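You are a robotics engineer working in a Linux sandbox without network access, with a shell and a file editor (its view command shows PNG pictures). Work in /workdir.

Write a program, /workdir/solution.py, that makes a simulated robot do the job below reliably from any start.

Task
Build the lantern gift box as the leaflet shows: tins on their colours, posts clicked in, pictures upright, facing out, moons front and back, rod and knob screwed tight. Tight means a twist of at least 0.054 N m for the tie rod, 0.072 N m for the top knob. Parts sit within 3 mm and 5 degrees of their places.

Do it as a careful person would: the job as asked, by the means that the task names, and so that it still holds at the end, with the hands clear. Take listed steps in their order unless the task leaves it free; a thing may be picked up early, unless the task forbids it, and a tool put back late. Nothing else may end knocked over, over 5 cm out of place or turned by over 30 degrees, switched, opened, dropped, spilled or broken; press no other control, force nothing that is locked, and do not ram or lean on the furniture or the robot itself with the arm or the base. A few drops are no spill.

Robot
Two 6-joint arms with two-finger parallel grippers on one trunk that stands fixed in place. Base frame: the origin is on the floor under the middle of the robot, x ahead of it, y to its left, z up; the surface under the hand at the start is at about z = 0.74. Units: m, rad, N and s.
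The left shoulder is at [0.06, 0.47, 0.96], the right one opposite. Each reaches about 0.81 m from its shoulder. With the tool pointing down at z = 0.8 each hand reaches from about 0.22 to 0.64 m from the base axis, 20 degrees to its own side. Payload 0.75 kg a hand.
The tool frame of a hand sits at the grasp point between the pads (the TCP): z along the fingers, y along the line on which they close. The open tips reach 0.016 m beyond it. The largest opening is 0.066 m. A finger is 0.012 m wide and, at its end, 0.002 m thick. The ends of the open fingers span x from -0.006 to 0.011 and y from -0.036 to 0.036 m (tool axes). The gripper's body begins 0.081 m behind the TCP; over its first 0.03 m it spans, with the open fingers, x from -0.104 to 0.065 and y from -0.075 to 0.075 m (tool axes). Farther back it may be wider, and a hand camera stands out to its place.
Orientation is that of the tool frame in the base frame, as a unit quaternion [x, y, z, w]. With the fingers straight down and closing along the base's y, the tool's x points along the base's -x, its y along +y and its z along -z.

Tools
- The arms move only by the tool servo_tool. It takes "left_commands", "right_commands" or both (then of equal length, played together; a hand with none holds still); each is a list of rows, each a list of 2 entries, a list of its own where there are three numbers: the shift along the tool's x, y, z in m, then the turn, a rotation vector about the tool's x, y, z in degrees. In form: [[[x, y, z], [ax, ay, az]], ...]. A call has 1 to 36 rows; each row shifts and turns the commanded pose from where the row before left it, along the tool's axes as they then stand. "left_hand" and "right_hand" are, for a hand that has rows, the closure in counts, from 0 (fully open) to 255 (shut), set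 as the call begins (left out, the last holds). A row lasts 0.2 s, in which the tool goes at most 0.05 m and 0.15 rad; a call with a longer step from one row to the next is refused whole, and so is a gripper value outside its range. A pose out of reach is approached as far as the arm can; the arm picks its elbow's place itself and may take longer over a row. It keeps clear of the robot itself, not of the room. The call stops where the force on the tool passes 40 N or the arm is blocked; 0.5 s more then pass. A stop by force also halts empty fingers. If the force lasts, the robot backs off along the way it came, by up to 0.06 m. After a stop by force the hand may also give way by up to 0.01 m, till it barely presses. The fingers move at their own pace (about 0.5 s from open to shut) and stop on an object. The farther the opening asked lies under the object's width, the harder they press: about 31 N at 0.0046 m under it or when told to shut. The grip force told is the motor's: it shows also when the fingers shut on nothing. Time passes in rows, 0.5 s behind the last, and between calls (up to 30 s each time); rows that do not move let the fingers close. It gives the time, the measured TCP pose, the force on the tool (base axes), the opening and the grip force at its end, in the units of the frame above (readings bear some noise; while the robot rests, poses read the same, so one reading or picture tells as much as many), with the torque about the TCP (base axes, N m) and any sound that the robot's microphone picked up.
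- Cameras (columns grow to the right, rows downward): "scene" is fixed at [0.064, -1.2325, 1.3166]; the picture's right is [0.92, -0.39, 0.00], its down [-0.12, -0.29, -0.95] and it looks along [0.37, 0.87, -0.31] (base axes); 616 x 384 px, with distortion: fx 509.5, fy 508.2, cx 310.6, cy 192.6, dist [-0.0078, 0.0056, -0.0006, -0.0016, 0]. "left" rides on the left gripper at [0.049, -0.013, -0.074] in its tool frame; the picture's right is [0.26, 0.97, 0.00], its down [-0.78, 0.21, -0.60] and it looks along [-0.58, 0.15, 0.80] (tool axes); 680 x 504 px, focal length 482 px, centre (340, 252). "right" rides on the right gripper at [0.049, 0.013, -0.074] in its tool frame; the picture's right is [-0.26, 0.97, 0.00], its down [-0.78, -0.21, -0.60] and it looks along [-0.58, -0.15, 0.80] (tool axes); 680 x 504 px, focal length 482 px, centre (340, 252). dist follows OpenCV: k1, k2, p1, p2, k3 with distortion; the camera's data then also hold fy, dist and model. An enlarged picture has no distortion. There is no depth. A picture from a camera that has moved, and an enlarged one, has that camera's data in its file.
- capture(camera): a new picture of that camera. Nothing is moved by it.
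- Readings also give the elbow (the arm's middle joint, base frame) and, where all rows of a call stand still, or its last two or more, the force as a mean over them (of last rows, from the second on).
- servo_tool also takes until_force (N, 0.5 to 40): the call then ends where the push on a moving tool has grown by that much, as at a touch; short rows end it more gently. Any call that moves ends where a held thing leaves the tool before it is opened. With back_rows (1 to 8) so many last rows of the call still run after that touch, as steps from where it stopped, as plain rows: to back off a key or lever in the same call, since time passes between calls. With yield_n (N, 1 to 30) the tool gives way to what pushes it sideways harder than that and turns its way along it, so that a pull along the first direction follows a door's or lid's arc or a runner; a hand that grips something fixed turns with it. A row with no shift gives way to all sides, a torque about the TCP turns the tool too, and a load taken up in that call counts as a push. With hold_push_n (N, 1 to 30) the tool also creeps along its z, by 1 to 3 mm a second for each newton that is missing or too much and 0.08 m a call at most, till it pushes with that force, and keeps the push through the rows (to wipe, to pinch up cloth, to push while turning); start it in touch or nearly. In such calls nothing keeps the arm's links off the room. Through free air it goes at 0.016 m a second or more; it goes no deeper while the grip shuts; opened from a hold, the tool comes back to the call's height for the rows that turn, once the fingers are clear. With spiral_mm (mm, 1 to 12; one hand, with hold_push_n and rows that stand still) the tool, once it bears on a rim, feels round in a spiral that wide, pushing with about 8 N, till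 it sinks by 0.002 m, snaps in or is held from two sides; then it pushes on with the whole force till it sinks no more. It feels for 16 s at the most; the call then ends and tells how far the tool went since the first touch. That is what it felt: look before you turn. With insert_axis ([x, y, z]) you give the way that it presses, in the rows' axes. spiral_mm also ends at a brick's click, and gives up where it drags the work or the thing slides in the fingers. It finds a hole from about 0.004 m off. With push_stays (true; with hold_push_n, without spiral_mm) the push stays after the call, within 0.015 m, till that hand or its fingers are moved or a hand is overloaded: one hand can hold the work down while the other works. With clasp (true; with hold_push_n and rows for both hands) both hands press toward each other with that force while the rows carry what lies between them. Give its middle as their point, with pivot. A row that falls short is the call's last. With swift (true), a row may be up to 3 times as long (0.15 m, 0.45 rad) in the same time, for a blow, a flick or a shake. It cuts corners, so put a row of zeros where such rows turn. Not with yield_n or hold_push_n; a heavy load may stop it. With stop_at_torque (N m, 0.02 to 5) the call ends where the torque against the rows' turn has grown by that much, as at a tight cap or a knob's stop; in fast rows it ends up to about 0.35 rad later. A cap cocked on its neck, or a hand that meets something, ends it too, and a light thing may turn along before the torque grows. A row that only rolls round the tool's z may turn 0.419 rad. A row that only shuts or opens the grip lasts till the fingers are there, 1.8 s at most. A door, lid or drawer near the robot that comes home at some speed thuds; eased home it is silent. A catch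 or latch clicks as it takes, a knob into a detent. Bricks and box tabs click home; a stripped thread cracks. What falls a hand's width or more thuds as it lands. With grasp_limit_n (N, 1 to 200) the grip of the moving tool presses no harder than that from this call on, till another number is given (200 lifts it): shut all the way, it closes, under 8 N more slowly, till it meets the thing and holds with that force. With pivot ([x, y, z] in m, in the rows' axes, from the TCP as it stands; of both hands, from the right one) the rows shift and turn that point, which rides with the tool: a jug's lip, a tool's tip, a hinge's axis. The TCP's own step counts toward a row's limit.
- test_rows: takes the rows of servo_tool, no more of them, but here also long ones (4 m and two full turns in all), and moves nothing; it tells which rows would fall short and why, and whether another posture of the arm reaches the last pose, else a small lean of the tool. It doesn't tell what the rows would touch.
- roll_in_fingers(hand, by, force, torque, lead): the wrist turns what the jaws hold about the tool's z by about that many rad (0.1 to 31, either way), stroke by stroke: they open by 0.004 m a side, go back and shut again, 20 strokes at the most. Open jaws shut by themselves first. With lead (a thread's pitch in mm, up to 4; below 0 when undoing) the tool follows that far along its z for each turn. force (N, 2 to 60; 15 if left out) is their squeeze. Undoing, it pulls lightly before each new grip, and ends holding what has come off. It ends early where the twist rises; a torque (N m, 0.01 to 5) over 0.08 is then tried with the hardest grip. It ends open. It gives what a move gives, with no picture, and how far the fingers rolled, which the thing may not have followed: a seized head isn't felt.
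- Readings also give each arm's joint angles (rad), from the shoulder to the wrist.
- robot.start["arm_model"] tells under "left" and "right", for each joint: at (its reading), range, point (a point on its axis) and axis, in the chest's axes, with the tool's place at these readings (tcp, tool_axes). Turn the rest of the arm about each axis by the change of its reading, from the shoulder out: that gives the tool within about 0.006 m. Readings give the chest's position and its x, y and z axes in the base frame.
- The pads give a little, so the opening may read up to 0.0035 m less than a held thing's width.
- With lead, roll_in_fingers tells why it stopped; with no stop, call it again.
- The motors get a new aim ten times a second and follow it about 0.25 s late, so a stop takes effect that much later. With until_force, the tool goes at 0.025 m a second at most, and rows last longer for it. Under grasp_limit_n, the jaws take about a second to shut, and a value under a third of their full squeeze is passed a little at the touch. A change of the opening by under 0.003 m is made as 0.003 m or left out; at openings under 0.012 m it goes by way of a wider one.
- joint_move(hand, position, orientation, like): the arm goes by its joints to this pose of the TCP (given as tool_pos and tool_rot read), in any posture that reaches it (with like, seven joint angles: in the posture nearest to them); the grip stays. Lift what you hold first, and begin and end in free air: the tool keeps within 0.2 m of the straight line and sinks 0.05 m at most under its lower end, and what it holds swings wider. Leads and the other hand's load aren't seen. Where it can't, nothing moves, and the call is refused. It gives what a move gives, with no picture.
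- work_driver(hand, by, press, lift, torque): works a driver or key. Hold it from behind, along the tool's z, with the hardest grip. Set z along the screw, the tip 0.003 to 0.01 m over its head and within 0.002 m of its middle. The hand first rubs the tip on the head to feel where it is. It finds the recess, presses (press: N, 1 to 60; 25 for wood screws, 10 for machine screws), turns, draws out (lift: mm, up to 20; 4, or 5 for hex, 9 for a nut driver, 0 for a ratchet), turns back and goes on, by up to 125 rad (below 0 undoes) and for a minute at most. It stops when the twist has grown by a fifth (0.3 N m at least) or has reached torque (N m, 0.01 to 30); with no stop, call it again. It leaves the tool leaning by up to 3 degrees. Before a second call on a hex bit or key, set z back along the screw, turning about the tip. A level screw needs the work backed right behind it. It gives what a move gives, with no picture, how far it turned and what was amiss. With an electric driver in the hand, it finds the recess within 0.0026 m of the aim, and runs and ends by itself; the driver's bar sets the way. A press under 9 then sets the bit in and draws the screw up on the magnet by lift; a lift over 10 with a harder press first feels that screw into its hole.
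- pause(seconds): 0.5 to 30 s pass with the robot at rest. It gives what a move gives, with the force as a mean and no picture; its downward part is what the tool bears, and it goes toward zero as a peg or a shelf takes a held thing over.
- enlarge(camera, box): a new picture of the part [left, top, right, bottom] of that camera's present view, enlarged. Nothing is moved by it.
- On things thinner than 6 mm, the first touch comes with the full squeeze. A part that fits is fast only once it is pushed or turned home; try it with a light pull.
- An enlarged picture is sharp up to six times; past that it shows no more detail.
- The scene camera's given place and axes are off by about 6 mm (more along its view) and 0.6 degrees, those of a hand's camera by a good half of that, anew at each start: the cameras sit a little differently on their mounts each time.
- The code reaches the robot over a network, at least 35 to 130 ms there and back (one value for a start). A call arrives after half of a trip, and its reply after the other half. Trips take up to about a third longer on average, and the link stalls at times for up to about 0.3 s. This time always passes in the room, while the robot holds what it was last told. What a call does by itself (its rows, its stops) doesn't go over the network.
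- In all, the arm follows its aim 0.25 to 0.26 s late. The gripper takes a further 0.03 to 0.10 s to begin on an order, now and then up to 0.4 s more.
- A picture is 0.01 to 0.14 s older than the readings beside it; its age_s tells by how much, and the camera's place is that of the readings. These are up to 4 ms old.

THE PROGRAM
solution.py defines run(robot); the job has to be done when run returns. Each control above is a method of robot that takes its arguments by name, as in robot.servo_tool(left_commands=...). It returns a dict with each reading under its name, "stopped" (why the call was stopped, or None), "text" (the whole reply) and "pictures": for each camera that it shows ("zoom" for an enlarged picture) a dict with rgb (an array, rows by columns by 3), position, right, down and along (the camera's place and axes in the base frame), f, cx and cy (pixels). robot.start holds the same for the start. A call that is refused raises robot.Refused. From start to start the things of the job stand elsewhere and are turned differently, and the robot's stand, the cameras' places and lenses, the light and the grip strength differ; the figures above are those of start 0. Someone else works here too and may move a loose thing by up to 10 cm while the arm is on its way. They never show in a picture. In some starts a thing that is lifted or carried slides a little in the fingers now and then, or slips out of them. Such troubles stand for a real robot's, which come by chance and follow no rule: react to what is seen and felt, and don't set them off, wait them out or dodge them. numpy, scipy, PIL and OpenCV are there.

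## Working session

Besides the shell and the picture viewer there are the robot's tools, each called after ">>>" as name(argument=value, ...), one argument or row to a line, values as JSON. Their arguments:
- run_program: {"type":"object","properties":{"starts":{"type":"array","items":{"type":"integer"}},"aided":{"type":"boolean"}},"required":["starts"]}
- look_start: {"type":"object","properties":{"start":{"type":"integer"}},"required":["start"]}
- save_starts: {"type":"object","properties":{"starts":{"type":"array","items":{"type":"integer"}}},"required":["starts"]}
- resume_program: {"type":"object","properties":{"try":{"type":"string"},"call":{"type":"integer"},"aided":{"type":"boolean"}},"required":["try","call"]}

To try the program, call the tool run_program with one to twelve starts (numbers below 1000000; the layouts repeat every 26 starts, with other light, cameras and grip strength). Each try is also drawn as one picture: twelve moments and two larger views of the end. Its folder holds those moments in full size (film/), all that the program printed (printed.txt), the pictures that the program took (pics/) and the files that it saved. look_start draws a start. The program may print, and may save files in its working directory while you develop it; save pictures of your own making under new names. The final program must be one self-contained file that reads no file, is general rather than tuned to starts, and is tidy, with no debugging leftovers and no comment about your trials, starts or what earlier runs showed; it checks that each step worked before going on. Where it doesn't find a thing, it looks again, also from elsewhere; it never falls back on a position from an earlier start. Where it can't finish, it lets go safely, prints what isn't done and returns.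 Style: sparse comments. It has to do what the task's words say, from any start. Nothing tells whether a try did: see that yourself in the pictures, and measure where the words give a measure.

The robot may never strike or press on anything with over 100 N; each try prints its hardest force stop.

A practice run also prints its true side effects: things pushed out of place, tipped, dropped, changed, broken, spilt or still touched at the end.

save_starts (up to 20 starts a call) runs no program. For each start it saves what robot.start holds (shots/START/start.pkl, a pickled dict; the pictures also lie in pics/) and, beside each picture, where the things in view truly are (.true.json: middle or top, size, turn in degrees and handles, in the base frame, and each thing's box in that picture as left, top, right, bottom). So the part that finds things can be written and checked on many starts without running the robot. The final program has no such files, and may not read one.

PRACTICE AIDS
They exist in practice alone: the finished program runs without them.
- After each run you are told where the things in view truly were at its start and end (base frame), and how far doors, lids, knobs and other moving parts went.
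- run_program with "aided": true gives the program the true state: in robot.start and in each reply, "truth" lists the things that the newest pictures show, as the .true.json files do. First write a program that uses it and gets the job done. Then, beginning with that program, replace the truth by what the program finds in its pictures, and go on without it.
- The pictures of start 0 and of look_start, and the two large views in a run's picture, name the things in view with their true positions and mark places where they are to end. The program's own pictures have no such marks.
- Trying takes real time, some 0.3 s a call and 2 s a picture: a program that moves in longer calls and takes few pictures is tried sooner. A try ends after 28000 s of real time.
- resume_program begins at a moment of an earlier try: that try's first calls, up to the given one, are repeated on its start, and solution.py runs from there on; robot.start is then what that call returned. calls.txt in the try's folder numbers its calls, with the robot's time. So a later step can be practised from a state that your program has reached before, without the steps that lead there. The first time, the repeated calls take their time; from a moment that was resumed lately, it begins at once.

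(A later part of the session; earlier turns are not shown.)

```bash
cd /workdir && cat src/f_find.py; cat dev/drop.py dev/res.py dev/e17.py dev/e16.py
```

```text
# ---------------------------------------------------------------- finding the kit

RACK_REGION = ((0.42, 0.66), (0.05, 0.38))
BASE_REGION = ((0.38, 0.70), (-0.22, 0.10))
TRAY_REGION = ((0.26, 0.72), (-0.60, -0.08))
NOOKS = ((0.3, 0.22), (0.3, 0.42), (0.48, 0.25), (0.62, 0.44), (0.46, 0.0), (0.63, 0.0), (0.28, -0.2), (0.5, -0.25))
COLOURS = ("orange", "green", "purple", "white")


def middle_of(region, height=0.03):
    return np.r_[np.mean(region, 1), TABLE + height]


def around(point, reach):
    return [(x - reach, x + reach) for x in point[:2]]


class Kit(Cell):
    """Knows the parts, and finds them on the table."""

    def __init__(self, robot):
        super().__init__(robot)

        def stock(name, shape, width, slots):
            return [Part(name, shape, width, slot, self.rack) for slot in slots]
        self.base, self.rack = Body("base", base_shape()), Body("rack", rack_shape())
        self.tins, self.posts = stock("tin", tin_shape(), 40, TIN_SLOTS), stock("post", post_shape(), 18, POST_SLOTS)
        self.panels, (self.rod,) = stock("panel", panel_shape(), 2, PANEL_SLOTS), stock("rod", rod_shape(), 12, [ROD_SLOT])
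        self.roofs = [Part(name, roof_shape(*size), 2 * size[3]) for name, size in (("large roof", LARGE_ROOF), ("small roof", SMALL_ROOF))]
        self.knob = Part("knob", knob_shape(), 29)
        self.wells = self.front = self.moons = self.rack_home = None

    def discover(self, arm, body, yaws, region, hidden=()):
        """Finds the base or the rack anew, which needs no calibrated arm."""
        self.calibration.forget(body)
        self.rest(arm.mate)
        before, middle, targets = body.T, middle_of(region, 0.05), self.family(body, ["panel"])
        stances = [level(0, 0, body.place[2], yaw * DEG) for yaw in yaws]
        scene = [other for other in self.scene if other not in hidden]

        def guesses(view):
            yield from self.candidates([view], body, scene, stances, region, 0.006)
            for reach in (40, 120):
                body.T = before
                Loose(body, 1, 1).hunt([view], targets, scene, (reach, reach, 0), (0, 0, 18), 12)
                yield body.T
        for azimuth in arm.heading(middle) - arm.sign * np.array([0, 25, -25, 45]):
            view = self.look(arm, middle, azimuth + np.array([0, 15, -15, 35, -35]), (0.42, 0.37, 0.3), (0, 10, 20), [*hidden, *self.family(body)])
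            if not self.calibration.knows(arm):
                self.measure_mount(arm, [view])
            for body.T in guesses(view):
                if self.sight(arm, view, body, targets, 46, 0.55, hidden):
                    self.calibration.solve()
                    return view
            body.T = before
        raise Missing(body, "is nowhere to be seen")

    def relocate(self, body):
        """Finds the base or the rack near where it was, turned much the same way."""
        arm = self.left if body is self.rack or self.right.load is not None else self.right
        self.discover(arm, body, yaw_of(body.T) / DEG + np.arange(-30, 31, 5), around(body.place, 0.14))

    def calibrate(self, arm, body, targets, focus, looks, least):
        """Sights a landmark from several sides; returns the views in which it was found."""
        views, failed = [], False
        for azimuths, distance, tilts in looks:
            try:
                view = self.look(arm, apply(body.T, focus), azimuths, (distance, distance + 0.05, distance + 0.12), tilts)
            except NoView:
                continue
            if self.sight(arm, view, body, targets, 60):
                self.calibration.solve()
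                views.append(view)
            elif failed:
                raise Missing(body)
            else:
                failed = True
        if len(views) < least:
            raise Missing(body, "isn't clearly seen")
        return views

    def survey_rack(self):
        arm, rack, views = self.left, self.rack, []
        targets = [rack, self.rod] + self.tins + self.posts + self.panels[:2]
        if not self.calibration.knows(arm):
            unknown = Body("unknown", Shape().box((380, 0, 740), (750, 520, 970)))
            rack.T, self.things = level(*middle_of(RACK_REGION, 0)), [unknown] + targets + self.panels[2:]
            views.append(self.discover(arm, rack, range(-21, 22, 3), RACK_REGION, [unknown]))
        self.things = targets + self.panels[2:]
        looks = [((-85, -70), 0.33, (10,)), ((-40,), 0.3, (30, 20)), ((15, 0), 0.36, (25, 10)), ((-25,), 0.33, (0,))]
        views += self.calibrate(arm, rack, targets, (-0.02, 0, 0.08), looks, 3)
        self.measure_mount(arm, views)
        self.calibration.solve()
        patch = np.array(square(8, TIN_HEIGHT) + [p for z in (35, 50, 74) for p in square(14.4, z) + ring(20.4, z, 2)[1::2]]) * MM
        self.tins = [self.tins[i] for i in self.sort_colours(arm, rack, [apply(tin.pose, patch) for tin in self.tins])]
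        face = np.array([(-1.6, y, z) for y in (-45, -35, 35, 45) for z in (70, 90, 105, 115)]) * MM
        for (blue,) in self.tally(arm, rack, ["blue"], [apply(panel.pose, face) for panel in self.panels]):
            if np.diff(np.sort(blue))[1] > 0.25:
                self.moons = [self.panels[i] for i in np.argsort(blue)[2:]]
                for panel in self.panels:
                    panel.shape = panel_shape("moon" if panel in self.moons else "blossoms")
                return

    def survey_base(self):
        arm, base, views = self.right, self.base, []
        if not self.calibration.knows(arm):
            base.T, self.things = level(*middle_of(BASE_REGION, FEET)), self.family(self.rack) + [base]
            views.append(self.discover(arm, base, range(0, 90, 5), BASE_REGION))
        self.rest(self.left)
        looks = [((100, 85), 0.3, (10, 20)), ((-5, 10), 0.3, (20, 10)), ((50,), 0.24, (35, 25)), ((45,), 0.28, (0, 10))]
        views += self.calibrate(arm, base, [base], EZ * DECK * MM, looks, 3)
        self.measure_mount(arm, views)
        self.calibration.solve()
        self.orient_base()
        self.rest(arm)
        self.calibrate(self.left, base, [base], EZ * DECK * MM, [((-70, -55, -45), 0.32, (15, 25, 35)), ((-95, -85, -60), 0.34, (25, 35, 15, 45))], 1)
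        self.rest(self.left)

    def orient_base(self):
        """Finds each colour's well. The front, with the label, is the side of the orange and the green one."""
        wells = np.array(square(WELL, DECK - WELL_DEPTH)) * MM
        floors = [apply(self.base.pose, well + np.array(square(3, WELL_DEPTH + 0.5)) * MM) for well in wells]
        self.wells = wells[self.sort_colours(self.right, self.base, floors)]
        self.front = unit((self.wells[0] + self.wells[1]) * [1, 1, 0])
        if norm(self.front) < 0.5:
            raise Missing(self.base, "isn't coloured as in the leaflet")

    def tally(self, arm, body, colours, patches):
        """The share of each colour in each patch of points on a body, from ever more views."""
        shares, counts, points = np.zeros((len(colours), len(patches))), np.zeros(len(patches)), np.vstack(patches)
        for n, turn in enumerate((0, 15, -15, 40, -40)):
            azimuths = arm.heading(points.mean(0)) + turn + np.array([0, 10, -10])
            view = self.look(arm, points, azimuths, (0.3, 0.35, 0.26)) if n else arm.capture()
            for i, P in enumerate(patches):
                P = P[view.clear(P, self.scene, margin=0.0)]
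                if len(P):
                    counts[i] += len(P)
                    shares[:, i] += [view.shows(colour, P).sum() for colour in colours]
            if counts.min() >= 3:
                note("   tally", colours, (shares / counts).round(2).tolist(), counts)  #dbg
                yield shares / counts
        raise Missing(body, "doesn't show its colours")

    def sort_colours(self, arm, body, patches):
        """Which of four patches has each of the tins' colours."""
        for shares in self.tally(arm, body, COLOURS[:3], patches):
            scores = sorted((shares[range(3), order[:3]].sum(), order) for order in itertools.permutations(range(4)))
            if scores[-1][0] - scores[-2][0] > 0.25:
                return list(scores[-1][1])

    def follow_rack(self, view):
        """The rack is light and shifts a little whenever something is drawn from it."""
        rack, before, targets = self.rack, self.rack.T, self.family(self.rack, ["panel"])
        self.calibration.forget(rack)
        loose = Loose(rack, (2, 2, 0.3), (0.05, 0.05, 1))
        starts = [before] + loose.guesses([view], targets, self.scene, (9, 9, 0), (0, 0, 3))
        hits, share = best_fit([view], targets, [loose], self.scene, starts).support()
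        note("   rack", hits, round(share, 2), untwist(inv(before) @ rack.T) / spread(1, 1))  #dbg
        rack.T = level(*rack.place[:2], before[2, 3], yaw_of(rack.T)) if hits > 60 and share > 0.45 else before

    def confirm(self, arm, part):
        """Makes sure that a thing is within a few millimetres of where it is thought to be, and measures it anew if it is loose."""
        view, before, stocked = arm.capture(), part.T, part.parent is self.rack
        if stocked:
            self.follow_rack(view)
        middle = frame(part.shape.ball[0], part.pose[:3, :3].T)
        if stocked and part.name == "panel":
            Loose(part, 1, 1).hunt([view], [part], self.scene, (0, 5, 0), (0, 6, 0), 8)
        else:
            Loose(part, 1, 1, middle).hunt([view], [part], self.scene, (6, 6, 0), 0, 4)
        fit = Fit([view], [part], [Loose(part, (2, 2, 0.7), (0.5, 0.5, 1.5 if part.pose[2, 2] > 0.9 else 5), middle)], self.scene, (10, 6, 3, 2))
        hits, share = fit.support()
        note("   confirm", part.name, fit.support(), untwist(inv(before) @ part.T) / spread(1, 1))  #dbg
        snap(view, self.family(self.rack) if stocked else [part], self.scene, "take")  #dbg
        found = hits > 25 and share > (0.35 if part.parent else 0.5)
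        if not found or part.parent or part in (self.base, self.rack):
            part.T = before
        if not found:
            raise Missing(part)

    def seated(self, arm, part):
        """Whether the part shows in its place on the base."""
        view, box = arm.capture(), [body for body in self.family(self.base, ("tin", "panel")) if body is not part]
        loose = [Loose(part, 1, 1), Loose(self.base, (2, 2, 0.5), (0.1, 0.1, 1))]
        fit = Fit([view], [part] + box, loose, self.scene, (8, 5, 3, 2))
        (hits, share), offset = fit.support([part]), loose[0].offset
        note("   seated", part.name, (hits, round(share, 2)), offset / spread(1, 1), loose[1].offset / spread(1, 1))  #dbg
        snap(view, [part] + box, self.scene, "seated")  #dbg
        fit.undo()
        return hits > 15 and share > 0.35 and norm(offset[:3]) < 0.003

    def glance(self, arm, part, turn=0):
        points = apply(part.pose, part.shape.skin[::max(1, len(part.shape.skin) // 40)])
        self.rest(arm.mate)
        azimuths = arm.heading(part.place) + turn + np.array([0, 20, -20, 40, -40, 60, -60])
        self.travel(arm, self.viewpoint(arm, points, azimuths, (0.26, 0.32), (15, 30, 5), [part]), still=4)

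    def find_part(self, part):
        """Looks for a part in its place on the base, and then all over the table."""
        arm = self.left if part.slot is not None else self.right
        arm.grip(0.066)
        if part.goal is not None and norm((self.base.pose @ part.goal)[:2, 3] - part.place[:2]) < 0.04:
            part.parent, part.T = self.base, part.goal
            for turn in (-30, 30):
                self.glance(arm, part, turn)
                if self.seated(arm, part):
                    return
        if part.slot is not None:
            self.relocate(self.rack)
            self.find_loose(part)
        elif part is self.knob:
            self.find_knob()
        else:
            self.find_roofs([part])

    def find_loose(self, part):
        """Looks for something from the rack around where it was last, and then farther and farther away."""
        part.attach(None)
        last = part.T
        nearest = part.middle[:2]
        for point in [nearest] + sorted(NOOKS, key=lambda nook: norm(nook - nearest)):
            for spread_out in (30, 50):
                arm, patch = self.left if point[1] > -0.08 else self.right, np.array(square(0.04, TABLE + 0.04, *point))
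                self.rest(arm.mate)
                views = [self.look(arm, patch, arm.heading(patch.mean(0)) + side * (spread_out + np.array([0, -15, 15, -30])),
                                   (0.3, 0.35, 0.26), (0, -15, 10, 20), [part], True) for side in (-1, 1)]
                found, point = self.study(views, part, last)
                if found:
                    return
                if point is None:
                    break
        raise Trouble(f"the {part.name} is nowhere to be seen")

    def clearance(self, part):
        """How far a loose part is from resting on anything; below zero if it sinks in."""
        skin, others = apply(part.T, part.shape.skin), [other for other in self.things + [self.room] if other is not part]
        if any(norm(other.middle - part.middle) < 0.012 for other in others):
            return -np.inf
        return min([skin[:, 2].min() - TABLE] + [other.shape.gap(other.shape.unsunk(apply(inv(other.pose), skin)), 0.01) for other in others])

    def chances(self, views, part, last, blobs):
        """Poses from which to fit a loose part: as it was, in holes, on blobs of its colour, and standing or lying near those."""
        scene, core = [self.room] + self.things, frame(part.shape.core)

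        def near(T, shift, turn, pivot=None):
            part.T = T
            return Loose(part, 1, 1, pivot).guesses(views, [part], scene, shift, turn, 6)
        yield [last] + near(last, (15, 15, 15), 0, core)
        for body in (self.rack, self.base):
            for T in [body.pose @ frame(floor) for name, floor, *_ in body.shape.holes if name == part.name]:
                if views[1].inside(views[1].project(apply(T, part.shape.core)), 40):
                    yield [T] + near(T, 0, (15, 15, 0)) + near(shifted(T, EZ * 0.007), (8, 8, 0), (25, 25, 0))
        for _, T in blobs:
            yield [start for P in self.postures(part, T, last, False) for start in [P] + near(P, 12, 0, core)]
        stances = [rot(EZ * yaw * DEG) @ rot(EY * np.pi / 2) for yaw in range(0, 180, 30)] + [np.eye(3)]
        for T, z, R in itertools.product([T for score, T in blobs if score > 0.2] + [last], (0, 0.029), stances):
            height = TABLE + z - ((part.shape.skin - part.shape.core) @ R[2]).min()
            yield near(frame((*(T @ core)[:2, 3], height), R) @ inv(core), (21, 21, 0), (0, 0, 15), core @ frame(R=R.T))

    def study(self, views, part, last):
        """Fits a loose part where it may stand, lean or lie. Tells whether it is found, else where a closer look may pay."""
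        scene, core = [self.room] + self.things, frame(part.shape.core)
        colour = COLOURS[self.tins.index(part)] if part in self.tins else {"post": "dark", "rod": "gold", "panel": "painted"}[part.name]
        blobs, loose = self.sift(views, part, colour, scene), [Loose(part, 5, 8, core), Loose(views[1].camera, 1, 0.2)]
        best = nothing = (-np.inf, 0, 0, last)

        def fitted(starts):
            fit = best_fit(views, [part], loose, scene, starts, (14, 10, 7, 5, 3, 2))
            note("   study", part.name, fit.fits, fit.support(), part.middle / MM, part.T[:3, 2], round(self.clearance(part) / MM, 1))  #dbg
            return (fit.worth(0.35), *fit.support(), part.T) if abs(self.clearance(part)) < 0.006 else nothing
        for starts in self.chances(views, part, last, blobs):
            best = max(best, fitted(starts), key=lambda fit: fit[0])
            if best[0] > 4 and best[2] > 0.7:
                break
        worth, hits, share, part.T = max(best, fitted(self.postures(part, best[3], last)), key=lambda fit: fit[0] - 0.5 * (fit is best))
        self.stats = worth, hits, share  #dbg
        note("   blobs", [(round(float(s), 2), (T @ core)[:3, 3] / MM) for s, T in blobs], hits, share)  #dbg
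        for view in views: snap(view, [part], scene, "loose")  #dbg
        if hits < 70 or share < 0.5 or worth < 2.5:
            part.T = last
            return False, (blobs[0][1] @ core)[:2, 3] if blobs and blobs[0][0] > 0.2 else None
        for name, floor, *_ in self.rack.shape.holes:
            if name == part.name and norm(apply(self.rack.T, floor) - part.place) < 0.007 and part.T[2, 2] > 0.997:
                part.parent, part.slot = self.rack, frame(floor)
                part.T = part.slot
                break
        return True, None

    @staticmethod
    def postures(part, T, last, flips=True):
        """The poses that give a part the same outline; first the one that has its foot nearest to where that was."""
        core, flat = frame(part.shape.core), part.name == "panel"
        rolls = {"panel": (0, 180), "post": (0, 30, 60)}.get(part.name, (0,))
        poses = [(T if flat or flips else belly_down(T)) @ core @ frame(R=rot(EX * flip * DEG) @ rot(EZ * roll * DEG)) @ inv(core)
                 for flip in range(0, 360 if flips else 1, 90 if flat else 180) for roll in rolls]
        foot = np.array([EY, -EY]) * (0.06 if flat else 0.0)
        return sorted(poses, key=lambda P: norm((apply(P, foot) - apply(last, foot))[:, :2]) - 0.01 * P[2, 2])

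    def tray_views(self):
        """Ever more views of the table on the right, to begin with two."""
        views = []
        for azimuth, point in ((20, (0.54, -0.28)), (-10, (0.5, -0.36)), (50, (0.46, -0.22)), (-30, (0.42, -0.46)), (10, (0.56, -0.46)), (60, (0.34, -0.3))):
            views.append(self.look(self.right, (*point, TABLE), (azimuth, azimuth + 15, azimuth - 15), (0.42, 0.36), keep=True))
            if len(views) > 1:
                yield views

    def find_roofs(self, roofs):
        self.things = [body for body in self.things if body not in roofs]
        stances = [level(0, 0, TABLE + TRAY_TOP * MM, yaw * DEG) for yaw in range(0, 90, 5)]
        for views in self.tray_views():
            for roof in [roof for roof in roofs if roof not in self.things]:
                scene, roof.parent = [roof, self.room] + self.things, None
                for roof.T in self.candidates(views, roof, scene, stances, TRAY_REGION, 0.006):
                    Loose(roof, 1, 1).hunt(views, [roof], scene, (15, 15, 0), (0, 0, 9))
                    fit = Fit(views, [roof], [Loose(roof, (4, 4, 6), (1, 1, 3))], scene, (12, 8, 5, 3, 2))
                    note("   roof", roof.name, fit.support(), roof.place, yaw_of(roof.T) / DEG, rotvec(roof.T)[:2] / DEG)  #dbg
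                    for view in views: snap(view, [roof], scene, "roof")  #dbg
                    if fit.support()[0] > 100 and fit.support()[1] > 0.55:
                        self.things.append(roof)
                        break
            if all(roof in self.things for roof in roofs):
                return
        raise Trouble("a roof is nowhere to be seen")

    def find_knob(self):
        knob, stances = self.knob, self.knob_stances(60)
        self.things = [body for body in self.things if body is not knob]
        knob.parent = None
        for views in self.tray_views():
            for T in self.candidates(views, knob, [self.room] + self.things, stances, TRAY_REGION, 0.005, 2):
                if self.study_knob(apply(T, KNOB_MIDDLE)):
                    return
        raise Trouble("the knob is nowhere to be seen")

    @staticmethod
    def knob_stances(step):
        lying = [rot(EZ * yaw * DEG) @ rot(EY * np.pi / 2) for yaw in range(0, 360, step)]
        return [frame(EZ * (TABLE + 0.02) - R @ KNOB_MIDDLE, R) for R in [np.eye(3)] + lying]

    def study_knob(self, point):
        """Finds out from close by whether the knob stands or lies there, and how."""
        arm, knob = self.right, self.knob
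        views = [self.look(arm, point, arm.heading(point) + side * np.array([35, 20, 50]), (0.2, 0.24), (10, 20, 0), keep=True) for side in (-1, 1)]
        fits, scene = [], [knob, self.room] + self.things
        for T in self.candidates(views, knob, scene, self.knob_stances(60), around(point, 0.015), 0.002, 1):
            for stance in self.knob_stances(30):
                knob.T = shifted(stance, apply(T, KNOB_MIDDLE) * [1, 1, 0])
                fit = Fit(views, [knob], [Loose(knob, 6, (15, 15, 0.01), frame(KNOB_MIDDLE))], scene, (16, 12, 8, 5, 3, 2))
                fits.append((*fit.support(), knob.T))
        hits, share, knob.T = max(fits, key=lambda fit: fit[0] * fit[1], default=(0, 0, knob.T))
        note("   knob", hits, share, apply(knob.T, KNOB_MIDDLE), knob.T[:3, 2], sorted(f[0] for f in fits)[::-1])  #dbg
        for view in views: snap(view, [knob], scene, "knob")  #dbg
        if hits > 40 and share > 0.5:
            self.things = [body for body in self.things if body is not knob] + [knob]
            return True
        return False
DROP={}; RNG=np.random.default_rng()
_follow=Arm.follow
def follow(s,path,*a,**k):
    if s.load is not None and DROP:
        fr=[f.function for f in __import__('inspect').stack(0)[1:5]]
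        kind,share=DROP['kind'],DROP.get('share')
        if (kind=='lift' and fr[0]=='lift') or (kind in('way','end') and fr[0]=='travel'):
            DROP.clear(); n=len(path) if kind=='end' else max(1,int(len(path)*(share or RNG.uniform(.4 if kind=='lift' else .1,1))))
            _follow(s,path[:n],still=1)
            part,s.load=s.load,None; part.attach(None); note('DROP',part.name,kind,part.place)
            s.grip(part.width+.012); s.grip(0.0); s.aimed=None; s.rebase()
            raise Missing(part,'was dropped on purpose')
    return _follow(s,path,*a,**k)
Arm.follow=follow
def dropping(job,which,chance,last,cap=260,kinds=(.35,.6,.05)):
    steps=job.steps()
    while job.done<last:
        K=job.done; note('STEP',K,steps[K][0]); c=CALLS[0]; CAP[0]=c+cap+100*(K in(12,19))
        if K in which and RNG.random()<chance: DROP.update(kind=RNG.choice(['lift','way','end'],p=kinds))
        armed=dict(DROP)
        try: trouble=job.persist(steps[K][1])
        except Enough: trouble='capped'
        DROP.clear(); CAP[0]=1e9
        if armed or trouble: note('OUTCOME',steps[K][0],armed.get('kind'),trouble or 'ok',CALLS[0]-c)
        if trouble:
            print(steps[K][0],trouble)
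            save(job,f'fail{K}')
            break
        job.done+=1; save(job,f'step{job.done}')
    for arm in job.arms: job.let_go(arm)
class Enough(BaseException): pass
CAP=[1e9]; _call=Arm.call
def call(s,*a,**k):
    if CALLS[0]>CAP[0]: CAP[0]=1e9; raise Enough()
    return _call(s,*a,**k)
Arm.call=call
_find_part=Kit.find_part
def find_part(s,part):
    _find_part(s,part); save(s,f'found{CALLS[0]}')
Kit.find_part=find_part
_capture=Arm.capture
def capture(s,keep=False):
    CALLS[0] += 1
    r=s.robot.capture(camera=s.side); picture=r["pictures"][s.side]
    TRUTH[:]=r.get('truth',[])
    hand, camera = s.ghost(s.q)[:2]
    return View(picture, camera, [hand]) if keep else View(picture, s.camera)
TRUTH=[]; Arm.capture=capture
_study=Kit.study
def study(s,views,part,last):
    r=_study(s,views,part,last); c=apply(part.pose,part.shape.ball[0])
    t=[t for t in TRUTH if part.name in t['name']]
    if t:
        t=min(t,key=lambda t:norm(np.array(t['centre'])-c)); note('   TRUTH',r,t['name'],t['centre'],t['yaw'],'err',(c-t['centre'])/MM,'axis',part.pose[:3,2],part.parent and part.parent.name)
    return r
Kit.study=study
def pick(robot,paths):
    q=np.array(robot.start['left_joint angles'])[JOINTS]
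    best=min(paths,key=lambda p:norm(restore(robot,'/workdir/runs/'+p).left.reading-q))
    job=restore(robot,'/workdir/runs/'+best)
    for t in job.tins: t.shape=tin_shape()
    for p in job.panels: p.shape=panel_shape('moon' if p in job.moons else 'blossoms')
    note('RESTORED',best); return job,best
def upto(job,n):
    steps=job.steps; job.steps=lambda:steps()[:n]
    global save
    _save=save
    def save(j,name):
        s=j.__dict__.pop('steps'); _save(j,name); j.steps=s
@guarded
def run(robot):
    job,p=pick(robot,['056_start121/step16.pkl'])
    DROP.update(kind='way',share=.9)
    dropping(job,[],0,17,200)
@guarded
def run(robot):
    dropping(Lantern(robot),range(4,13),0.6,13)
```

```bash
cd /workdir && cat src/c_parts.py; cat dev/dbg.py dev/aided.py dev/full.py; cat tmp/sh.sh tmp/rl.sh; ls; ls tries 2>/dev/null | tail -5
```

```text
# ---------------------------------------------------------------- the kit and the grippers (mm)

TABLE = 0.74
FEET = 0.002  # under the base (m)
WALL = 0.178  # the front of the robot's stand (m)
CORNERS = ((1, 1), (-1, 1), (-1, -1), (1, -1))
DECK, WELL, WELL_DEPTH, SOCKET, STUD = 30.0, 29.0, 14.0, 66.0, 9.5
TIN_HEIGHT, POST_HEIGHT, TENON, ROD_HEIGHT, PANEL_HEIGHT = 84.0, 144.0, 14.0, 214.0, 128.0
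KNOB_HEIGHT, KNOB_SEAT, RACK_TOP, TRAY_TOP = 35.5, 204.0, 27.0, 9.0
KNOB_MIDDLE = EZ * 0.02  # of its head (m)
FINGERTIP = np.array([0.0033, 0.0, 0.0141])  # in the tool frame (m)
# half width of eaves and skirt, height of eaves, half width, foot and top of the collar
LARGE_ROOF, SMALL_ROOF = (93.9, 80, 8.2, 21.8, 29.9, 52.0), (53.8, 27, 5.3, 15.8, 21.0, 35.1)
BLOSSOMS = ((-2.25, 38.7), (-22.5, 48.65), (24.6, 51.0), (0.0, 78.85), (-26.9, 99.15))
TIN_SLOTS = [(-75, y, 17) for y in (-102, -34, 34, 102)]
POST_SLOTS = [(0, y, 13) for y in (-104, -52, 0, 52)]
ROD_SLOT = (0, 104, 5)
PANEL_SLOTS = [(x, y, 11) for x in (80, 140) for y in (-68, 68)]


def square(half, z, x=0.0, y=0.0):
    return [(x + a * half, y + b * half, z) for a, b in CORNERS]


def quarters():
    return [rot(EZ * k * np.pi / 2) for k in range(4)]


def ring(half, z, n=4):
    return [R @ (half, t, z) for R in quarters() for t in np.linspace(-half, half, n, endpoint=False)]


def column(z0, z1, n):
    return [(0, 0, z) for z in np.linspace(z0, z1, n)]


def base_shape():
    S = Shape().box((-85, -85, 0), (85, 85, DECK))
    S.mark("red", ring(78, DECK) + ring(55, DECK, 2)).mark("red", ring(100, DECK / 2), -1)
    S.mark("red", square(WELL, DECK - WELL_DEPTH), -3).mark("vivid", square(WELL, DECK - WELL_DEPTH), 6)
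    S.outline(square(85, DECK), EZ, RED)
    for R in quarters():
        S.line(R @ (85, -85, 0), R @ (85, 85, 0), EZ, R @ EX, contrast=RED)
        S.line(R @ (85, 85, 0), R @ (85, 85, DECK), R @ (-1, -1, 0), R @ EX, R @ EY, RED)
    for a, b in CORNERS:
        S.outline(square(6.25, DECK, a * SOCKET, b * SOCKET), EZ, RED, hole=True)
        S.circle(np.array([a * WELL, b * WELL, DECK]), 20.73, RED, hole=True)
    S.bore("tin", square(WELL, DECK - WELL_DEPTH), DECK, 21).bore("post", square(SOCKET, DECK - TENON), DECK, 9)
    return S.lathe([(3, DECK), (3, DECK + 8), (2, DECK + 9)], GOLD)


def rack_shape():
    S = Shape().box((-110, -140, 0), (170, 140, RACK_TOP), ANY)
    for x, y, _ in TIN_SLOTS:
        S.circle(np.array([x, y, RACK_TOP]), 21.5, ANY, hole=True)
    S.bore("tin", TIN_SLOTS, RACK_TOP, 21.5).bore("post", POST_SLOTS, RACK_TOP, 9).bore("rod", [ROD_SLOT], RACK_TOP, 7)
    return S.bore("panel", PANEL_SLOTS, RACK_TOP, 3, 121)


def tin_shape():
    S = Shape().lathe([(20, 0.4), (20, TIN_HEIGHT - 0.4)], ANY).mark("vivid", square(9, TIN_HEIGHT) + column(40, 60, 2))
    S.circle(EZ * (TIN_HEIGHT - 0.4), 19.7, ANY, rim=True)
    S.circle(EZ * 0.4, 19.7, ANY, normal=-EZ, rim=True)
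    return S.band(20.1, 21.2, 23.4).band(20.1, 63.3, 65.5)


def post_shape():
    S = Shape().box((-8.87, -8.87, TENON), (8.87, 8.87, POST_HEIGHT - 0.15), DARK)
    S.box((-5.87, -5.87, 0.15), (5.87, 5.87, TENON), GOLD).mark("dark", column(50, 130, 6))
    for R in quarters():
        S.line(R @ (5.25, -2.4, POST_HEIGHT), R @ (5.25, 2.4, POST_HEIGHT), R @ -EX, EZ, contrast=GOLD)
        for s in (-1, 1):
            S.line(R @ (2.4, 2.4 * s, POST_HEIGHT), R @ (5.25, 2.4 * s, POST_HEIGHT), R @ EY * -s, EZ, contrast=GOLD)
            S.line(R @ (8.9, 2.35 * s, TENON + 2), R @ (8.9, 2.35 * s, POST_HEIGHT - 2), R @ EY * -s, R @ (0.06, s, 0), R @ (-1, s, 0), GOLD)
    return S


def rod_shape():
    S = Shape().lathe([(5.9, 0), (5.9, 197.5), (3, 201.5)], ANY).lathe([(2.9, 201.5), (2.9, 212.5)], GOLD)
    S.circle(EZ * 0, 5.7, ANY, normal=-EZ, rim=True)
    S.circle(EZ * (ROD_HEIGHT - 0.5), 2, GOLD, rim=True)
    return S.mark("gold", column(50, 190, 8))


def panel_shape(picture=None):
    S = Shape().box((-1.5, -60.4, 0), (1.5, 60.4, PANEL_HEIGHT), ANY)

    def arc(y, z, r, angles, contrast):
        out = np.c_[0 * angles, np.cos(angles * DEG), np.sin(angles * DEG)]
        S.samples((-1.5, y, z) + r * out, np.cross(EX, out), -out, -EX, ANY, contrast)
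    for s in (-1, 1):
        S.line((-1.5, 56.3 * s, 2), (-1.5, 56.3 * s, PANEL_HEIGHT - 2), EY * s, -EX, contrast=GOLD)
    if picture == "blossoms":
        for (y, z), petal in itertools.product(BLOSSOMS, range(36, 360, 72)):
            arc(y + 5.4 * np.cos(petal * DEG), z + 5.4 * np.sin(petal * DEG), 4.2, petal + np.linspace(-55, 55, 7), RED)
        return S
    if picture == "moon":
        arc(-2.25, 82.3, 27, np.arange(0, 360, 2), WARM)
    for half, margin, hole in ((53, 4.5, False), (51.3, 6.2, True)):
        S.outline([(-1.5, a * half, margin if b < 0 else PANEL_HEIGHT - margin) for a, b in CORNERS], -EX, WARM, hole)
    return S


def roof_shape(half, skirt, eave, collar, foot, top):
    S = Shape().solid(square(half, eave) + square(half, eave + 3.8) + square(collar, 0.7 * foot + 0.3 * eave))
    S.box((-collar, -collar, eave), (collar, collar, top)).box((-skirt, -skirt, 0), (skirt, skirt, eave))
    for R in quarters():
        out = R @ EX
        S.line(R @ (half, -half, eave + 3.8), R @ (half, half, eave + 3.8), -out, EZ + 0.12 * out, contrast=RED)
        S.line(R @ (half, -half, eave), R @ (half, half, eave), EZ, out, contrast=WARM)
        S.line(R @ (collar, -collar, foot), R @ (collar, collar, foot), EZ, out, contrast=GOLD)
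        S.line(R @ (collar, -collar, top), R @ (collar, collar, top), -EZ, out, contrast=GOLD)
        S.line(R @ (collar, collar, foot), R @ (collar, collar, top), R @ (-1, -1, 0), out, R @ EY, GOLD)
    S.outline(square(6.85, top), EZ, RED, hole=True)
    return S.mark("red", ring(half - 7, eave + 4) + ring(collar + 14, foot - 8, 2)).mark("red", ring(half + 9, eave), -1)


def knob_shape():
    S = Shape().lathe([(10.8, 0.2), (10.8, 13.6)], GOLD).lathe([(14.4, 13.6), (14.4, 26.2), (1.5, KNOB_HEIGHT)], GOLD)
    S.circle(EZ * 0.2, 10.8, GOLD, normal=-EZ, rim=True)
    S.circle(EZ * 13.6, 14.4, GOLD, normal=-EZ, rim=True)
    S.circle(EZ * 26.2, 14.4, GOLD, rim=True)
    return S.mark("gold", column(3, 30, 4) + square(6, 20)).mark("gold", ring(24, 17, 2) + column(-20, 54, 2), -0.6)


@functools.lru_cache(None)
def hand_shape(opening):
    """Fingers and gripper body in the tool frame."""
    S = Shape()
    for s in (-1, 1):
        def at(*p):
            return (np.reshape(p, (-1, 3)) + [0, opening / 2, 0]) * [1, s, 1]
        A, B, C, E, F = at(8.2, -0.4, 14.1, -1.5, -0.4, 14.1, -20.85, 5, -38.5, 8.05, 2.35, 14.1, 18.6, 24.9, -38.5)
        S.solid(np.vstack([A, B, C, E, F, at(-1.5, 2.3, 14.1, 18.6, 5, -38.5, -20.8, 25, -38.5,
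                                             -30, 8, -65, -30, 28, -65, 19, 8, -81, 19, 28, -81, -26, 8, -81, -26, 28, -81)]))
        S.solid(np.vstack([at(x, y, z) for y in (6, 28) for x, z in ((17, -38), (26, -44), (30, -53), (27, -63), (17, -67))]))
        for a, b, share in ((A, B, 1), (B, C, 0.6), (E, F, 0.5)):
            S.line(a, a + share * (b - a), (A + B + C + F) / 4 - a, 0.5 * EX - EZ, contrast=DARK)
    S.box((-24, -76, -103), (24, 76, -81)).box((-30, -32, -215), (40, 32, -103))
    return S.box((-105, -26, -145), (-30, 26, -86)).box((24, -22, -106), (62, 22, -88))


def camera_shape():
    return Shape().box((-9, -9, -19), (9, 9, -1))


def link_shape():
    return Shape().box((-35, -35, -25), (35, 35, 330))


def room_shape():
    """The robot's stand, the leaflet with the wall behind it, and the end of the table that others use."""
    S = Shape().box((-300, -800, 600), (WALL / MM, 800, 836)).box((750, -800, 600), (1000, 800, 1300))
    return S.box((280, 520, 600), (750, 900, 900))
import pickle, time, sys
np.set_printoptions(precision=2, suppress=True, linewidth=200)
LOG=open('log.txt','w'); CALLS=[0]; SPENT=[0,0]; TRACE=[]
def note(*a):
    print(f'[{CALLS[0]}]',*a,file=LOG); LOG.flush()
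def trace(arm,tool,args,reply):
    CALLS[0]+=1
    TRACE.append((arm.side,tool,args,{k:v for k,v in reply.items() if k not in('pictures','truth')},arm.command.copy(),arm.reading.copy()))
    extra=[l for l in reply['text'].split('\n') if not l.startswith(('left_','right_','chest','time','left joints','right joints','truth','stops so far','stopped in'))]
    if reply['stopped'] or (extra and tool not in('capture','enlarge')): note('   ',arm.side,tool,'STOP' if reply['stopped'] else '',reply['stopped'] or '',' | '.join(extra)[:400])
SNAPS=[0]
def snap(view,bodies,scene,tag=''):
    im=view.rgb.copy()
    for b in bodies:
        if b.shape is None: continue
        P,n,c=view.edges(b,scene)
        if not len(P): continue
        uv=view.project(apply(b.pose,P)); sc=view.nearness(apply(b.pose,P)); o,ok=view.search(uv,n*sc[:,None],c,2); ok&=np.abs(o)<.9
        for u,k in zip(uv,ok): cv2.circle(im,(int(u[0]*16),int(u[1]*16)),11,(0,255,255) if k else (255,0,255),-1,cv2.LINE_AA,4)
    SNAPS[0]+=1
    cv2.imwrite(f's{CALLS[0]:04d}_{SNAPS[0]}_{tag}.jpg',im[...,::-1],[1,92])
def truths(robot,name): return [t for t in robot.start['truth'] if t['name']==name]
def rod_truth(robot):
    if 'truth' not in robot.start: return ''
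    r=robot.capture(camera='scene'); CALLS[0]+=1
    t={t['name']:t for t in r['truth']}
    b=t['lantern base']
    return [b['yaw']]+[(t[n]['centre'],round(wrap(t[n]['yaw']-b['yaw'],360))) for n in t if 'rod' in n or 'knob' in n]

def guarded(f):
    def run(robot):
        import traceback
        try: f(robot)
        except Exception: note('CRASH',traceback.format_exc()); print(traceback.format_exc().splitlines()[-1])
        note('END real',round(time.time()-T0),np.round(SPENT),'cpu',round(time.process_time()))
        pickle.dump(TRACE,open('trace.pkl','wb'))
    return run
Shape.holes=()
def guess(job,robot):
    g=lambda n:truths(robot,n)
    b=g('lantern base')[0]; job.base=Body('base',base_shape(),level(*b['centre'][:2],.742,b['yaw']*DEG))
    posts=np.array(sorted([t['centre'] for t in g('corner post')],key=lambda c:c[1])); rod=np.array(g('tie rod')[0]['centre'])
    d=rod-posts[0]; yaw=np.arctan2(-d[0],d[1]); c=(posts.sum(0)+rod)/5
    rack=job.rack=Body('rack',rack_shape(),level(c[0],c[1],.74,yaw))
    job.tins=[Body('tin',tin_shape(),frame(np.array(p)*MM),rack) for p in TIN_SLOTS]
    job.posts=[Body('post',post_shape(),frame(np.array(p)*MM),rack) for p in POST_SLOTS]
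    job.rod=Body('rod',rod_shape(),frame(np.array(ROD_SLOT)*MM),rack)
    job.panels=[Body('panel',panel_shape(),frame(np.array(p)*MM,rot(EY*DEG*(2.7 if p[0]>100 else 0))),rack) for p in PANEL_SLOTS]
    job.roofs=[]
    for n,h,t in (('large roof',LARGE_ROOF,0),('small roof',SMALL_ROOF,0)):
        b=g(n)[0]; job.roofs.append(Body(n,roof_shape(*h),level(*b['centre'][:2],.749,b['yaw']*DEG)))
    job.things=[job.base,rack,job.rod]+job.tins+job.posts+job.panels+job.roofs
def survey(job):
    L,R=job.arms
    job.rest(R)
    stock=job.tins+job.posts+[job.rod,job.rack]+job.panels[:2]
    for arm,body,tg,focus,views in ((L,job.rack,stock,apply(job.rack.T,(-.02,0,.08)),[((-30,),.36,(0,)),((-85,-70),.33,(10,)),((15,0),.36,(25,10)),((-40,),.3,(30,20))]),
            (R,job.base,[job.base],job.base.place+[0,0,.03],[((40,),.33,(0,10)),((100,85),.3,(10,20)),((-5,10),.3,(20,10)),((50,),.24,(35,25))])):
        V=[]
        for az,d,t in views:
            job.travel(arm,job.viewpoint(arm,focus,az,(d,d+.05),t),still=4); v=arm.capture(); V.append((v,arm.reply))
        job.measure_mount(arm,[v for v,_ in V])
        for v,r in V:
            arm.read(r)
            if job.sight(arm,v,body,tg,60): job.calibration.solve()
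        note(arm.side,arm.offsets/DEG,job.calibration.misses)
        if arm is L: job.rest(L)
def save(job,name):
    class P(pickle.Pickler):
        def persistent_id(s,o): return 'robot' if o is job.left.robot else None
        def reducer_override(s,o):
            if isinstance(o,type) and o.__module__=='<run_path>': return eval,('__import__("builtins").CLASSES["%s"]'%o.__name__,)
            return NotImplemented
    keep=[getattr(a,'reply',None) for a in job.arms]
    for a in job.arms: a.reply=None
    P(open(name+'.pkl','wb')).dump((CALLS[0],job))
    for a,k in zip(job.arms,keep): a.reply=k
    note('SAVED',name,'real',round(time.time()-T0))
def restore(robot,path):
    import builtins; builtins.CLASSES=globals()
    class U(pickle.Unpickler):
        def persistent_load(s,p): return robot
    CALLS[0],job=U(open(path,'rb')).load()
    for a in job.arms: a.__dict__.setdefault('aimed',None)
    job.room.shape=room_shape()
    for a in job.arms: a.chain.sense=np.sign(a.chain.axes[5] @ a.chain.tool[:3, 2])
    job.__dict__.setdefault('knob',Body('knob',knob_shape()))
    for r,h in zip(job.roofs,(LARGE_ROOF,SMALL_ROOF)): r.shape=roof_shape(*h)
    for b in job.things:
        f={'post':post_shape,'rod':rod_shape,'base':base_shape,'knob':knob_shape,'rack':rack_shape}.get(b.name)
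        if f: b.shape=f()
    return job
T0=time.time()
def bench(job):
    L,R=job.arms
    job.slide_base(); c=job.base.place+[0,0,.03]
    job.calibrate(R,job.base,[job.base],c,[((70,),.28,(15,)),((130,120),.28,(10,))]); job.rest(R)
    job.calibrate(L,job.base,[job.base],c,[((-70,),.28,(15,)),((-130,-120),.28,(10,))])
    note(L.offsets/DEG,R.offsets/DEG,job.calibration.misses); note(job.base.place*1000,yaw_of(job.base.T)/DEG,job.rack.place*1000)
run=guarded(run)
#!/bin/bash
# usage: sh.sh RUN FROM TO [exclude]
awk -v a=$2 -v b=$3 '{ if (match($0,/^\[[0-9]+\]/)) { n=substr($0,2,RLENGTH-2)+0 } if (n>=a && n<=b) print }' /workdir/runs/$1/log.txt | grep -vE "viewpoint|^ \[|SAVED|candidate${4:+|$4}" | sed -E 's/  +/ /g; s/\[ /[/g; s/([0-9]\.[0-9]{2})[0-9]+/\1/g' | cut -c1-${W:-190}
#!/bin/bash
# recovery log: rl.sh RUN FROM TO [lines]
W=${W:-175} bash /workdir/tmp/sh.sh $1 $2 $3 "push|settle|watch|lean tow|study|sight| rack |snap|blobs" | sed -E "s/np.float64//g; s/\['[a-z_]+:[0-9]+', /[/; s/'//g" | head -${4:-40}
build.py
dev
pics
runs
shots
solution.py
src
start0
tmp
```

```bash
cd /workdir && ls runs | tail -3; W=230 bash tmp/sh.sh 061_start121 577 800 "settle|study|blobs|sight" | head -90; ls runs/061_start121 runs/061_start121/film | head -80
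```

```text
060_start7
060_start9
061_start121
[577] RESTORED 056_start121/step16.pkl
[577] STEP 16 panel 4
[577] hold left [-74.2 68. 34.46] [0.17 0. -0.98] 3 3
[581] confirm rack (312, 1.0) [-0.06 3.55 1.14 0.01 -0.12 0.12]
[584] pinch 0.02 [-1.33 0.33 7.2 ]
[585] dragged None [-3.52 5.65 6.39] [-1.7 -4.81 0.25] [-0.62 -0.07 1.19]
[586] dragged None [-2.7 6.25 6.24] [-0.26 -1.54 0.38] [-0.59 -0.01 0.43]
[592] rack at [508.72 234.49 740.74] 12.35 for [512.92 237.26] 14.99
[592] choose panel (-2, 7.0, 7) pick z [0.15 -0.69 -0.71] at [0. 40. 112.]
[595] rack 51 1.0 [1.87 -3.12 0.13 -0.01 -0.01 -0.19]
[595] confirm panel (107, 0.90) [0.12 0.53 0.11 -0.01 0.03 -0.08]
[603] gripped 1.79 [0.08 0.19 0.13 -0.09 0.08 -0.04]
[604] side [0.28 0.06 0.77] [0. -15. 112.] [-0. 0.42 -0.91]
[604] spot [0.29 0.22 0.74] 90.0
[605] DROP panel way [0.3 0.21 0.84]
[607] RETRY the panel was dropped on purpose ['place_panel:2478', 'regrip:2120', 'travel:1273', 'follow:2794']
[618] TRUTH (True, None) blossom panel [0.30, 0.27, 0.74] 0.0 err [0.97 0.06 0.75] axis [0. 1. 0.01] None
[618] hold left [-0. -3.3 14.1] [0. 0. -1.] 27 27
[623] pressed [1.5 0.25 2.14] [-2.74 2.12 24.69]
[624] left servo_tool left hand out of reach, approached as far as the arm can: row 26 (row 26: the arm would meet the robot's body; short by 0.00 m and 0.0 rad)
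[624] dragged out of reach [6.1 -2.9 2.8] [-16.32 7.02 -4.46] [1.38 1.41 -0.6 ]
[630] TRUTH (True, None) blossom panel [0.28, 0.24, 0.74] -11.0 err [0.86 -1.44 -1.43] axis [0.19 0.98 0. ] None
[630] hold left [-0. -3.3 14.1] [0. 0. -1.] 23 23
[637] pressed [0.86 -1.02 3.92] [-4.56 3.62 37.9 ]
[638] left servo_tool STOP stopped in row 11 (left hand): the force on the tool passed its limit at 42 N (the readings are from after the stop); the commanded pose is now the measured one 
[638] dragged stopped in row 11 (left hand): the force on the tool passed its limit at 42 N (the readings are from after the stop); the commanded pose is now the measured one [0.1 -0.1 3.8] [-35.95 1.7 -5.65] [0.15 0.38 -42.22]
[644] TRUTH (True, None) blossom panel [0.29, 0.23, 0.74] -15.0 err [0.97 -0.34 -1.41] axis [0.25 0.97 0.01] None
[644] hold left [-0. -3.3 14.1] [0. 0. -1.] 25 25
[649] pressed [1.34 0.02 3.88] [-4.03 5.31 38.35]
[650] left servo_tool STOP stopped in row 2 (left hand): the force on the tool passed its limit at 41 N (the readings are from after the stop); the commanded pose is now the measured one 
[650] dragged stopped in row 2 (left hand): the force on the tool passed its limit at 41 N (the readings are from after the stop); the commanded pose is now the measured one [3.8 -5.5 1.3] [-56.42 -8.94 -6.01] [0.61 1.07 -75.1 ]
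[656] TRUTH (True, None) blossom panel [0.29, 0.23, 0.74] -14.0 err [0.2 -0.76 -1.05] axis [0.25 0.97 0.01] None
[656] hold left [-0. -3.3 14.1] [0. 0. -1.] 24 24
[661] pressed [0.62 -2.6 4.05] [-5.2 2.15 35.03]
[662] left servo_tool left hand out of reach, approached as far as the arm can: row 23 (row 23: the arm would meet the robot's body; short by 0.00 m and 0.0 rad)
[662] dragged out of reach [7.7 -1.9 6.6] [-19.54 8.03 -6.22] [2.03 1.7 -0.04]
[668] TRUTH (True, None) blossom panel [0.28, 0.19, 0.74] -24.0 err [0.58 -0.76 -1.25] axis [0.4 0.92 0. ] None
[668] hold left [-0. -3.3 14.1] [0. 0. -1.] 20 20
[673] pressed [0.18 -0.23 3.79] [-1.16 1.91 30.87]
[674] left servo_tool left hand out of reach, approached as far as the arm can: row 19 (row 19: the arm would meet the robot's body; short by 0.01 m and 0.0 rad)
[674] dragged out of reach [6.5 -5.1 6.2] [-19.66 5.99 -6.27] [1.84 1.54 0.18]
[680] TRUTH (True, None) blossom panel [0.27, 0.19, 0.74] -31.0 err [1.51 -0.71 -1.76] axis [0.51 0.86 0. ] None
[680] hold left [-0. -3.3 14.1] [0. 0. -1.] 18 18
[685] left servo_tool STOP stopped in row 3 (left hand): the force on the tool passed its limit at 40 N (the readings are from after the stop); the commanded pose is now the measured one 
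[685] pressed [-1.17 -0.59 4.53] [-6.1 4.71 37.77]
[686] left servo_tool left hand out of reach, approached as far as the arm can: row 17 (row 17: the arm would meet the robot's body; short by 0.00 m and 0.0 rad)
[686] dragged out of reach [4.2 -4. 0.6] [-13.09 5.04 -6. ] [1.31 1.15 -0.09]
[692] TRUTH (True, None) blossom panel [0.27, 0.17, 0.74] -39.0 err [1.24 -0.16 -1.38] axis [0.63 0.78 0. ] None
[692] RETRY a fallen panel can't be picked up ['place_panel:2468', 'pick_up_panel:2450']
[694] hold left [-0. -3.3 14.1] [0. 0. -1.] 18 18
[701] pressed [0.74 1.87 3.89] [-8.26 12.32 32.65]
[702] left servo_tool left hand out of reach, approached as far as the arm can: row 17 (row 17: the arm would meet the robot's body; short by 0.00 m and 0.0 rad)
[702] dragged out of reach [7.7 -2.9 9.2] [-19.74 8. -6.33] [1.71 1.69 -0.36]
[708] TRUTH (True, None) blossom panel [0.26, 0.18, 0.74] -48.0 err [1.45 0.48 -0.68] axis [0.74 0.68 -0. ] None
[708] hold left [1.65 -2.86 14.1 ] [0. 0. -1.] 16 16
[715] pressed [2.56 -3.46 3.49] [-0.52 -0.74 26.19]
[716] left servo_tool left hand out of reach, approached as far as the arm can: row 15 (row 15: the arm would meet the robot's body; short by 0.00 m and 0.0 rad)
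[716] dragged out of reach [7. -2.2 8.5] [-15.44 5.06 -5.73] [1.46 1.21 -0.21]
[722] TRUTH (True, None) blossom panel [0.26, 0.18, 0.74] -52.0 err [0.72 -0.07 -0.52] axis [0.79 0.61 -0. ] None
[722] hold left [1.65 -2.86 14.1 ] [0. 0. -1.] 15 15
[729] pressed [0.93 0.3 2.92] [-2.53 2.58 29.18]
[730] left servo_tool left hand out of reach, approached as far as the arm can: row 14 (row 14: the arm would meet the robot's body; short by 0.00 m and 0.0 rad)
[730] dragged out of reach [6.1 -4.2 6.6] [-14.02 7.9 -5.79] [1.97 1.66 -0.25]
[736] TRUTH (True, None) blossom panel [0.26, 0.18, 0.74] -59.0 err [0.4 0.68 -0.23] axis [0.85 0.52 0. ] None
[736] hold left [1.65 -2.86 14.1 ] [0. 0. -1.] 12 12
[742] pressed [0.77 -1.14 2.66] [-2.61 1.47 27.85]
[743] left servo_tool left hand out of reach, approached as far as the arm can: row 11 (row 11: the arm would meet the robot's body; short by 0.00 m and 0.0 rad)
[743] dragged out of reach [7. -4.2 8.5] [-14.9 7.37 -6.19] [1.74 1.57 -0.24]
[749] TRUTH (True, None) blossom panel [0.26, 0.16, 0.74] -67.0 err [0.82 1.08 -0.57] axis [0.92 0.4 0. ] None
[749] hold left [1.65 -2.86 14.1 ] [0. 0. -1.] 12 12
[754] pressed [-0.16 -1.1 3.18] [-4.32 2.5 26.48]
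[755] left servo_tool left hand out of reach, approached as far as the arm can: row 11 (row 11: the arm would meet the robot's body; short by 0.00 m and 0.0 rad)
[755] dragged out of reach [5.8 -2.8 5.8] [-14.11 7.27 -6.31] [1.64 1.38 0.06]
[761] TRUTH (True, None) blossom panel [0.26, 0.16, 0.74] -70.0 err [0.97 0.98 -0.59] axis [0.94 0.34 -0. ] None
[761] hold left [1.65 -2.86 14.1 ] [0. 0. -1.] 11 11
[767] pressed [1.45 -2.56 3.34] [-1.27 -0.59 24.55]
[768] left servo_tool left hand out of reach, approached as far as the arm can: row 10 (row 10: the arm would meet the robot's body; short by 0.00 m and 0.0 rad)
[768] dragged out of reach [7.4 -3.7 7.5] [-14.35 5.73 -6.23] [1.68 0.76 -0.36]
[774] TRUTH (True, None) blossom panel [0.25, 0.17, 0.74] -73.0 err [0.71 0.7 -0.38] axis [0.96 0.29 -0. ] None
[774] RETRY a fallen panel can't be picked up ['place_panel:2468', 'pick_up_panel:2450']
[776] hold left [1.65 -2.86 14.1 ] [0. 0. -1.] 10 10
[778] OUTCOME panel 4 way capped 201
[783] END real 605 [125. 0.] cpu 47
runs/061_start121:
calls.txt
fail16.pkl
film
film.png
found618.pkl
log.txt
pics
printed.txt
s0581_1_take.jpg
s0592_2_sight.jpg
s0595_3_take.jpg
s0614_4_sight.jpg
s0618_5_loose.jpg
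s0618_6_loose.jpg
s0630_7_loose.jpg
s0630_8_loose.jpg
s0644_10_loose.jpg
s0644_9_loose.jpg
s0656_11_loose.jpg
s0656_12_loose.jpg
s0668_13_loose.jpg
s0668_14_loose.jpg
s0680_15_loose.jpg
s0680_16_loose.jpg
s0692_17_loose.jpg
s0692_18_loose.jpg
s0708_19_loose.jpg
s0708_20_loose.jpg
s0722_21_loose.jpg
s0722_22_loose.jpg
s0736_23_loose.jpg
s0736_24_loose.jpg
s0749_25_loose.jpg
s0749_26_loose.jpg
s0761_27_loose.jpg
s0761_28_loose.jpg
s0774_29_loose.jpg
s0774_30_loose.jpg
solution.py
trace.pkl

runs/061_start121/film:
00_0s.png
01_48s.png
02_99s.png
03_147s.png
04_233s.png
05_332s.png
06_511s.png
07_729s.png
08_905s.png
09_1063s.png
10_1311s.png
11_1454s.png
```

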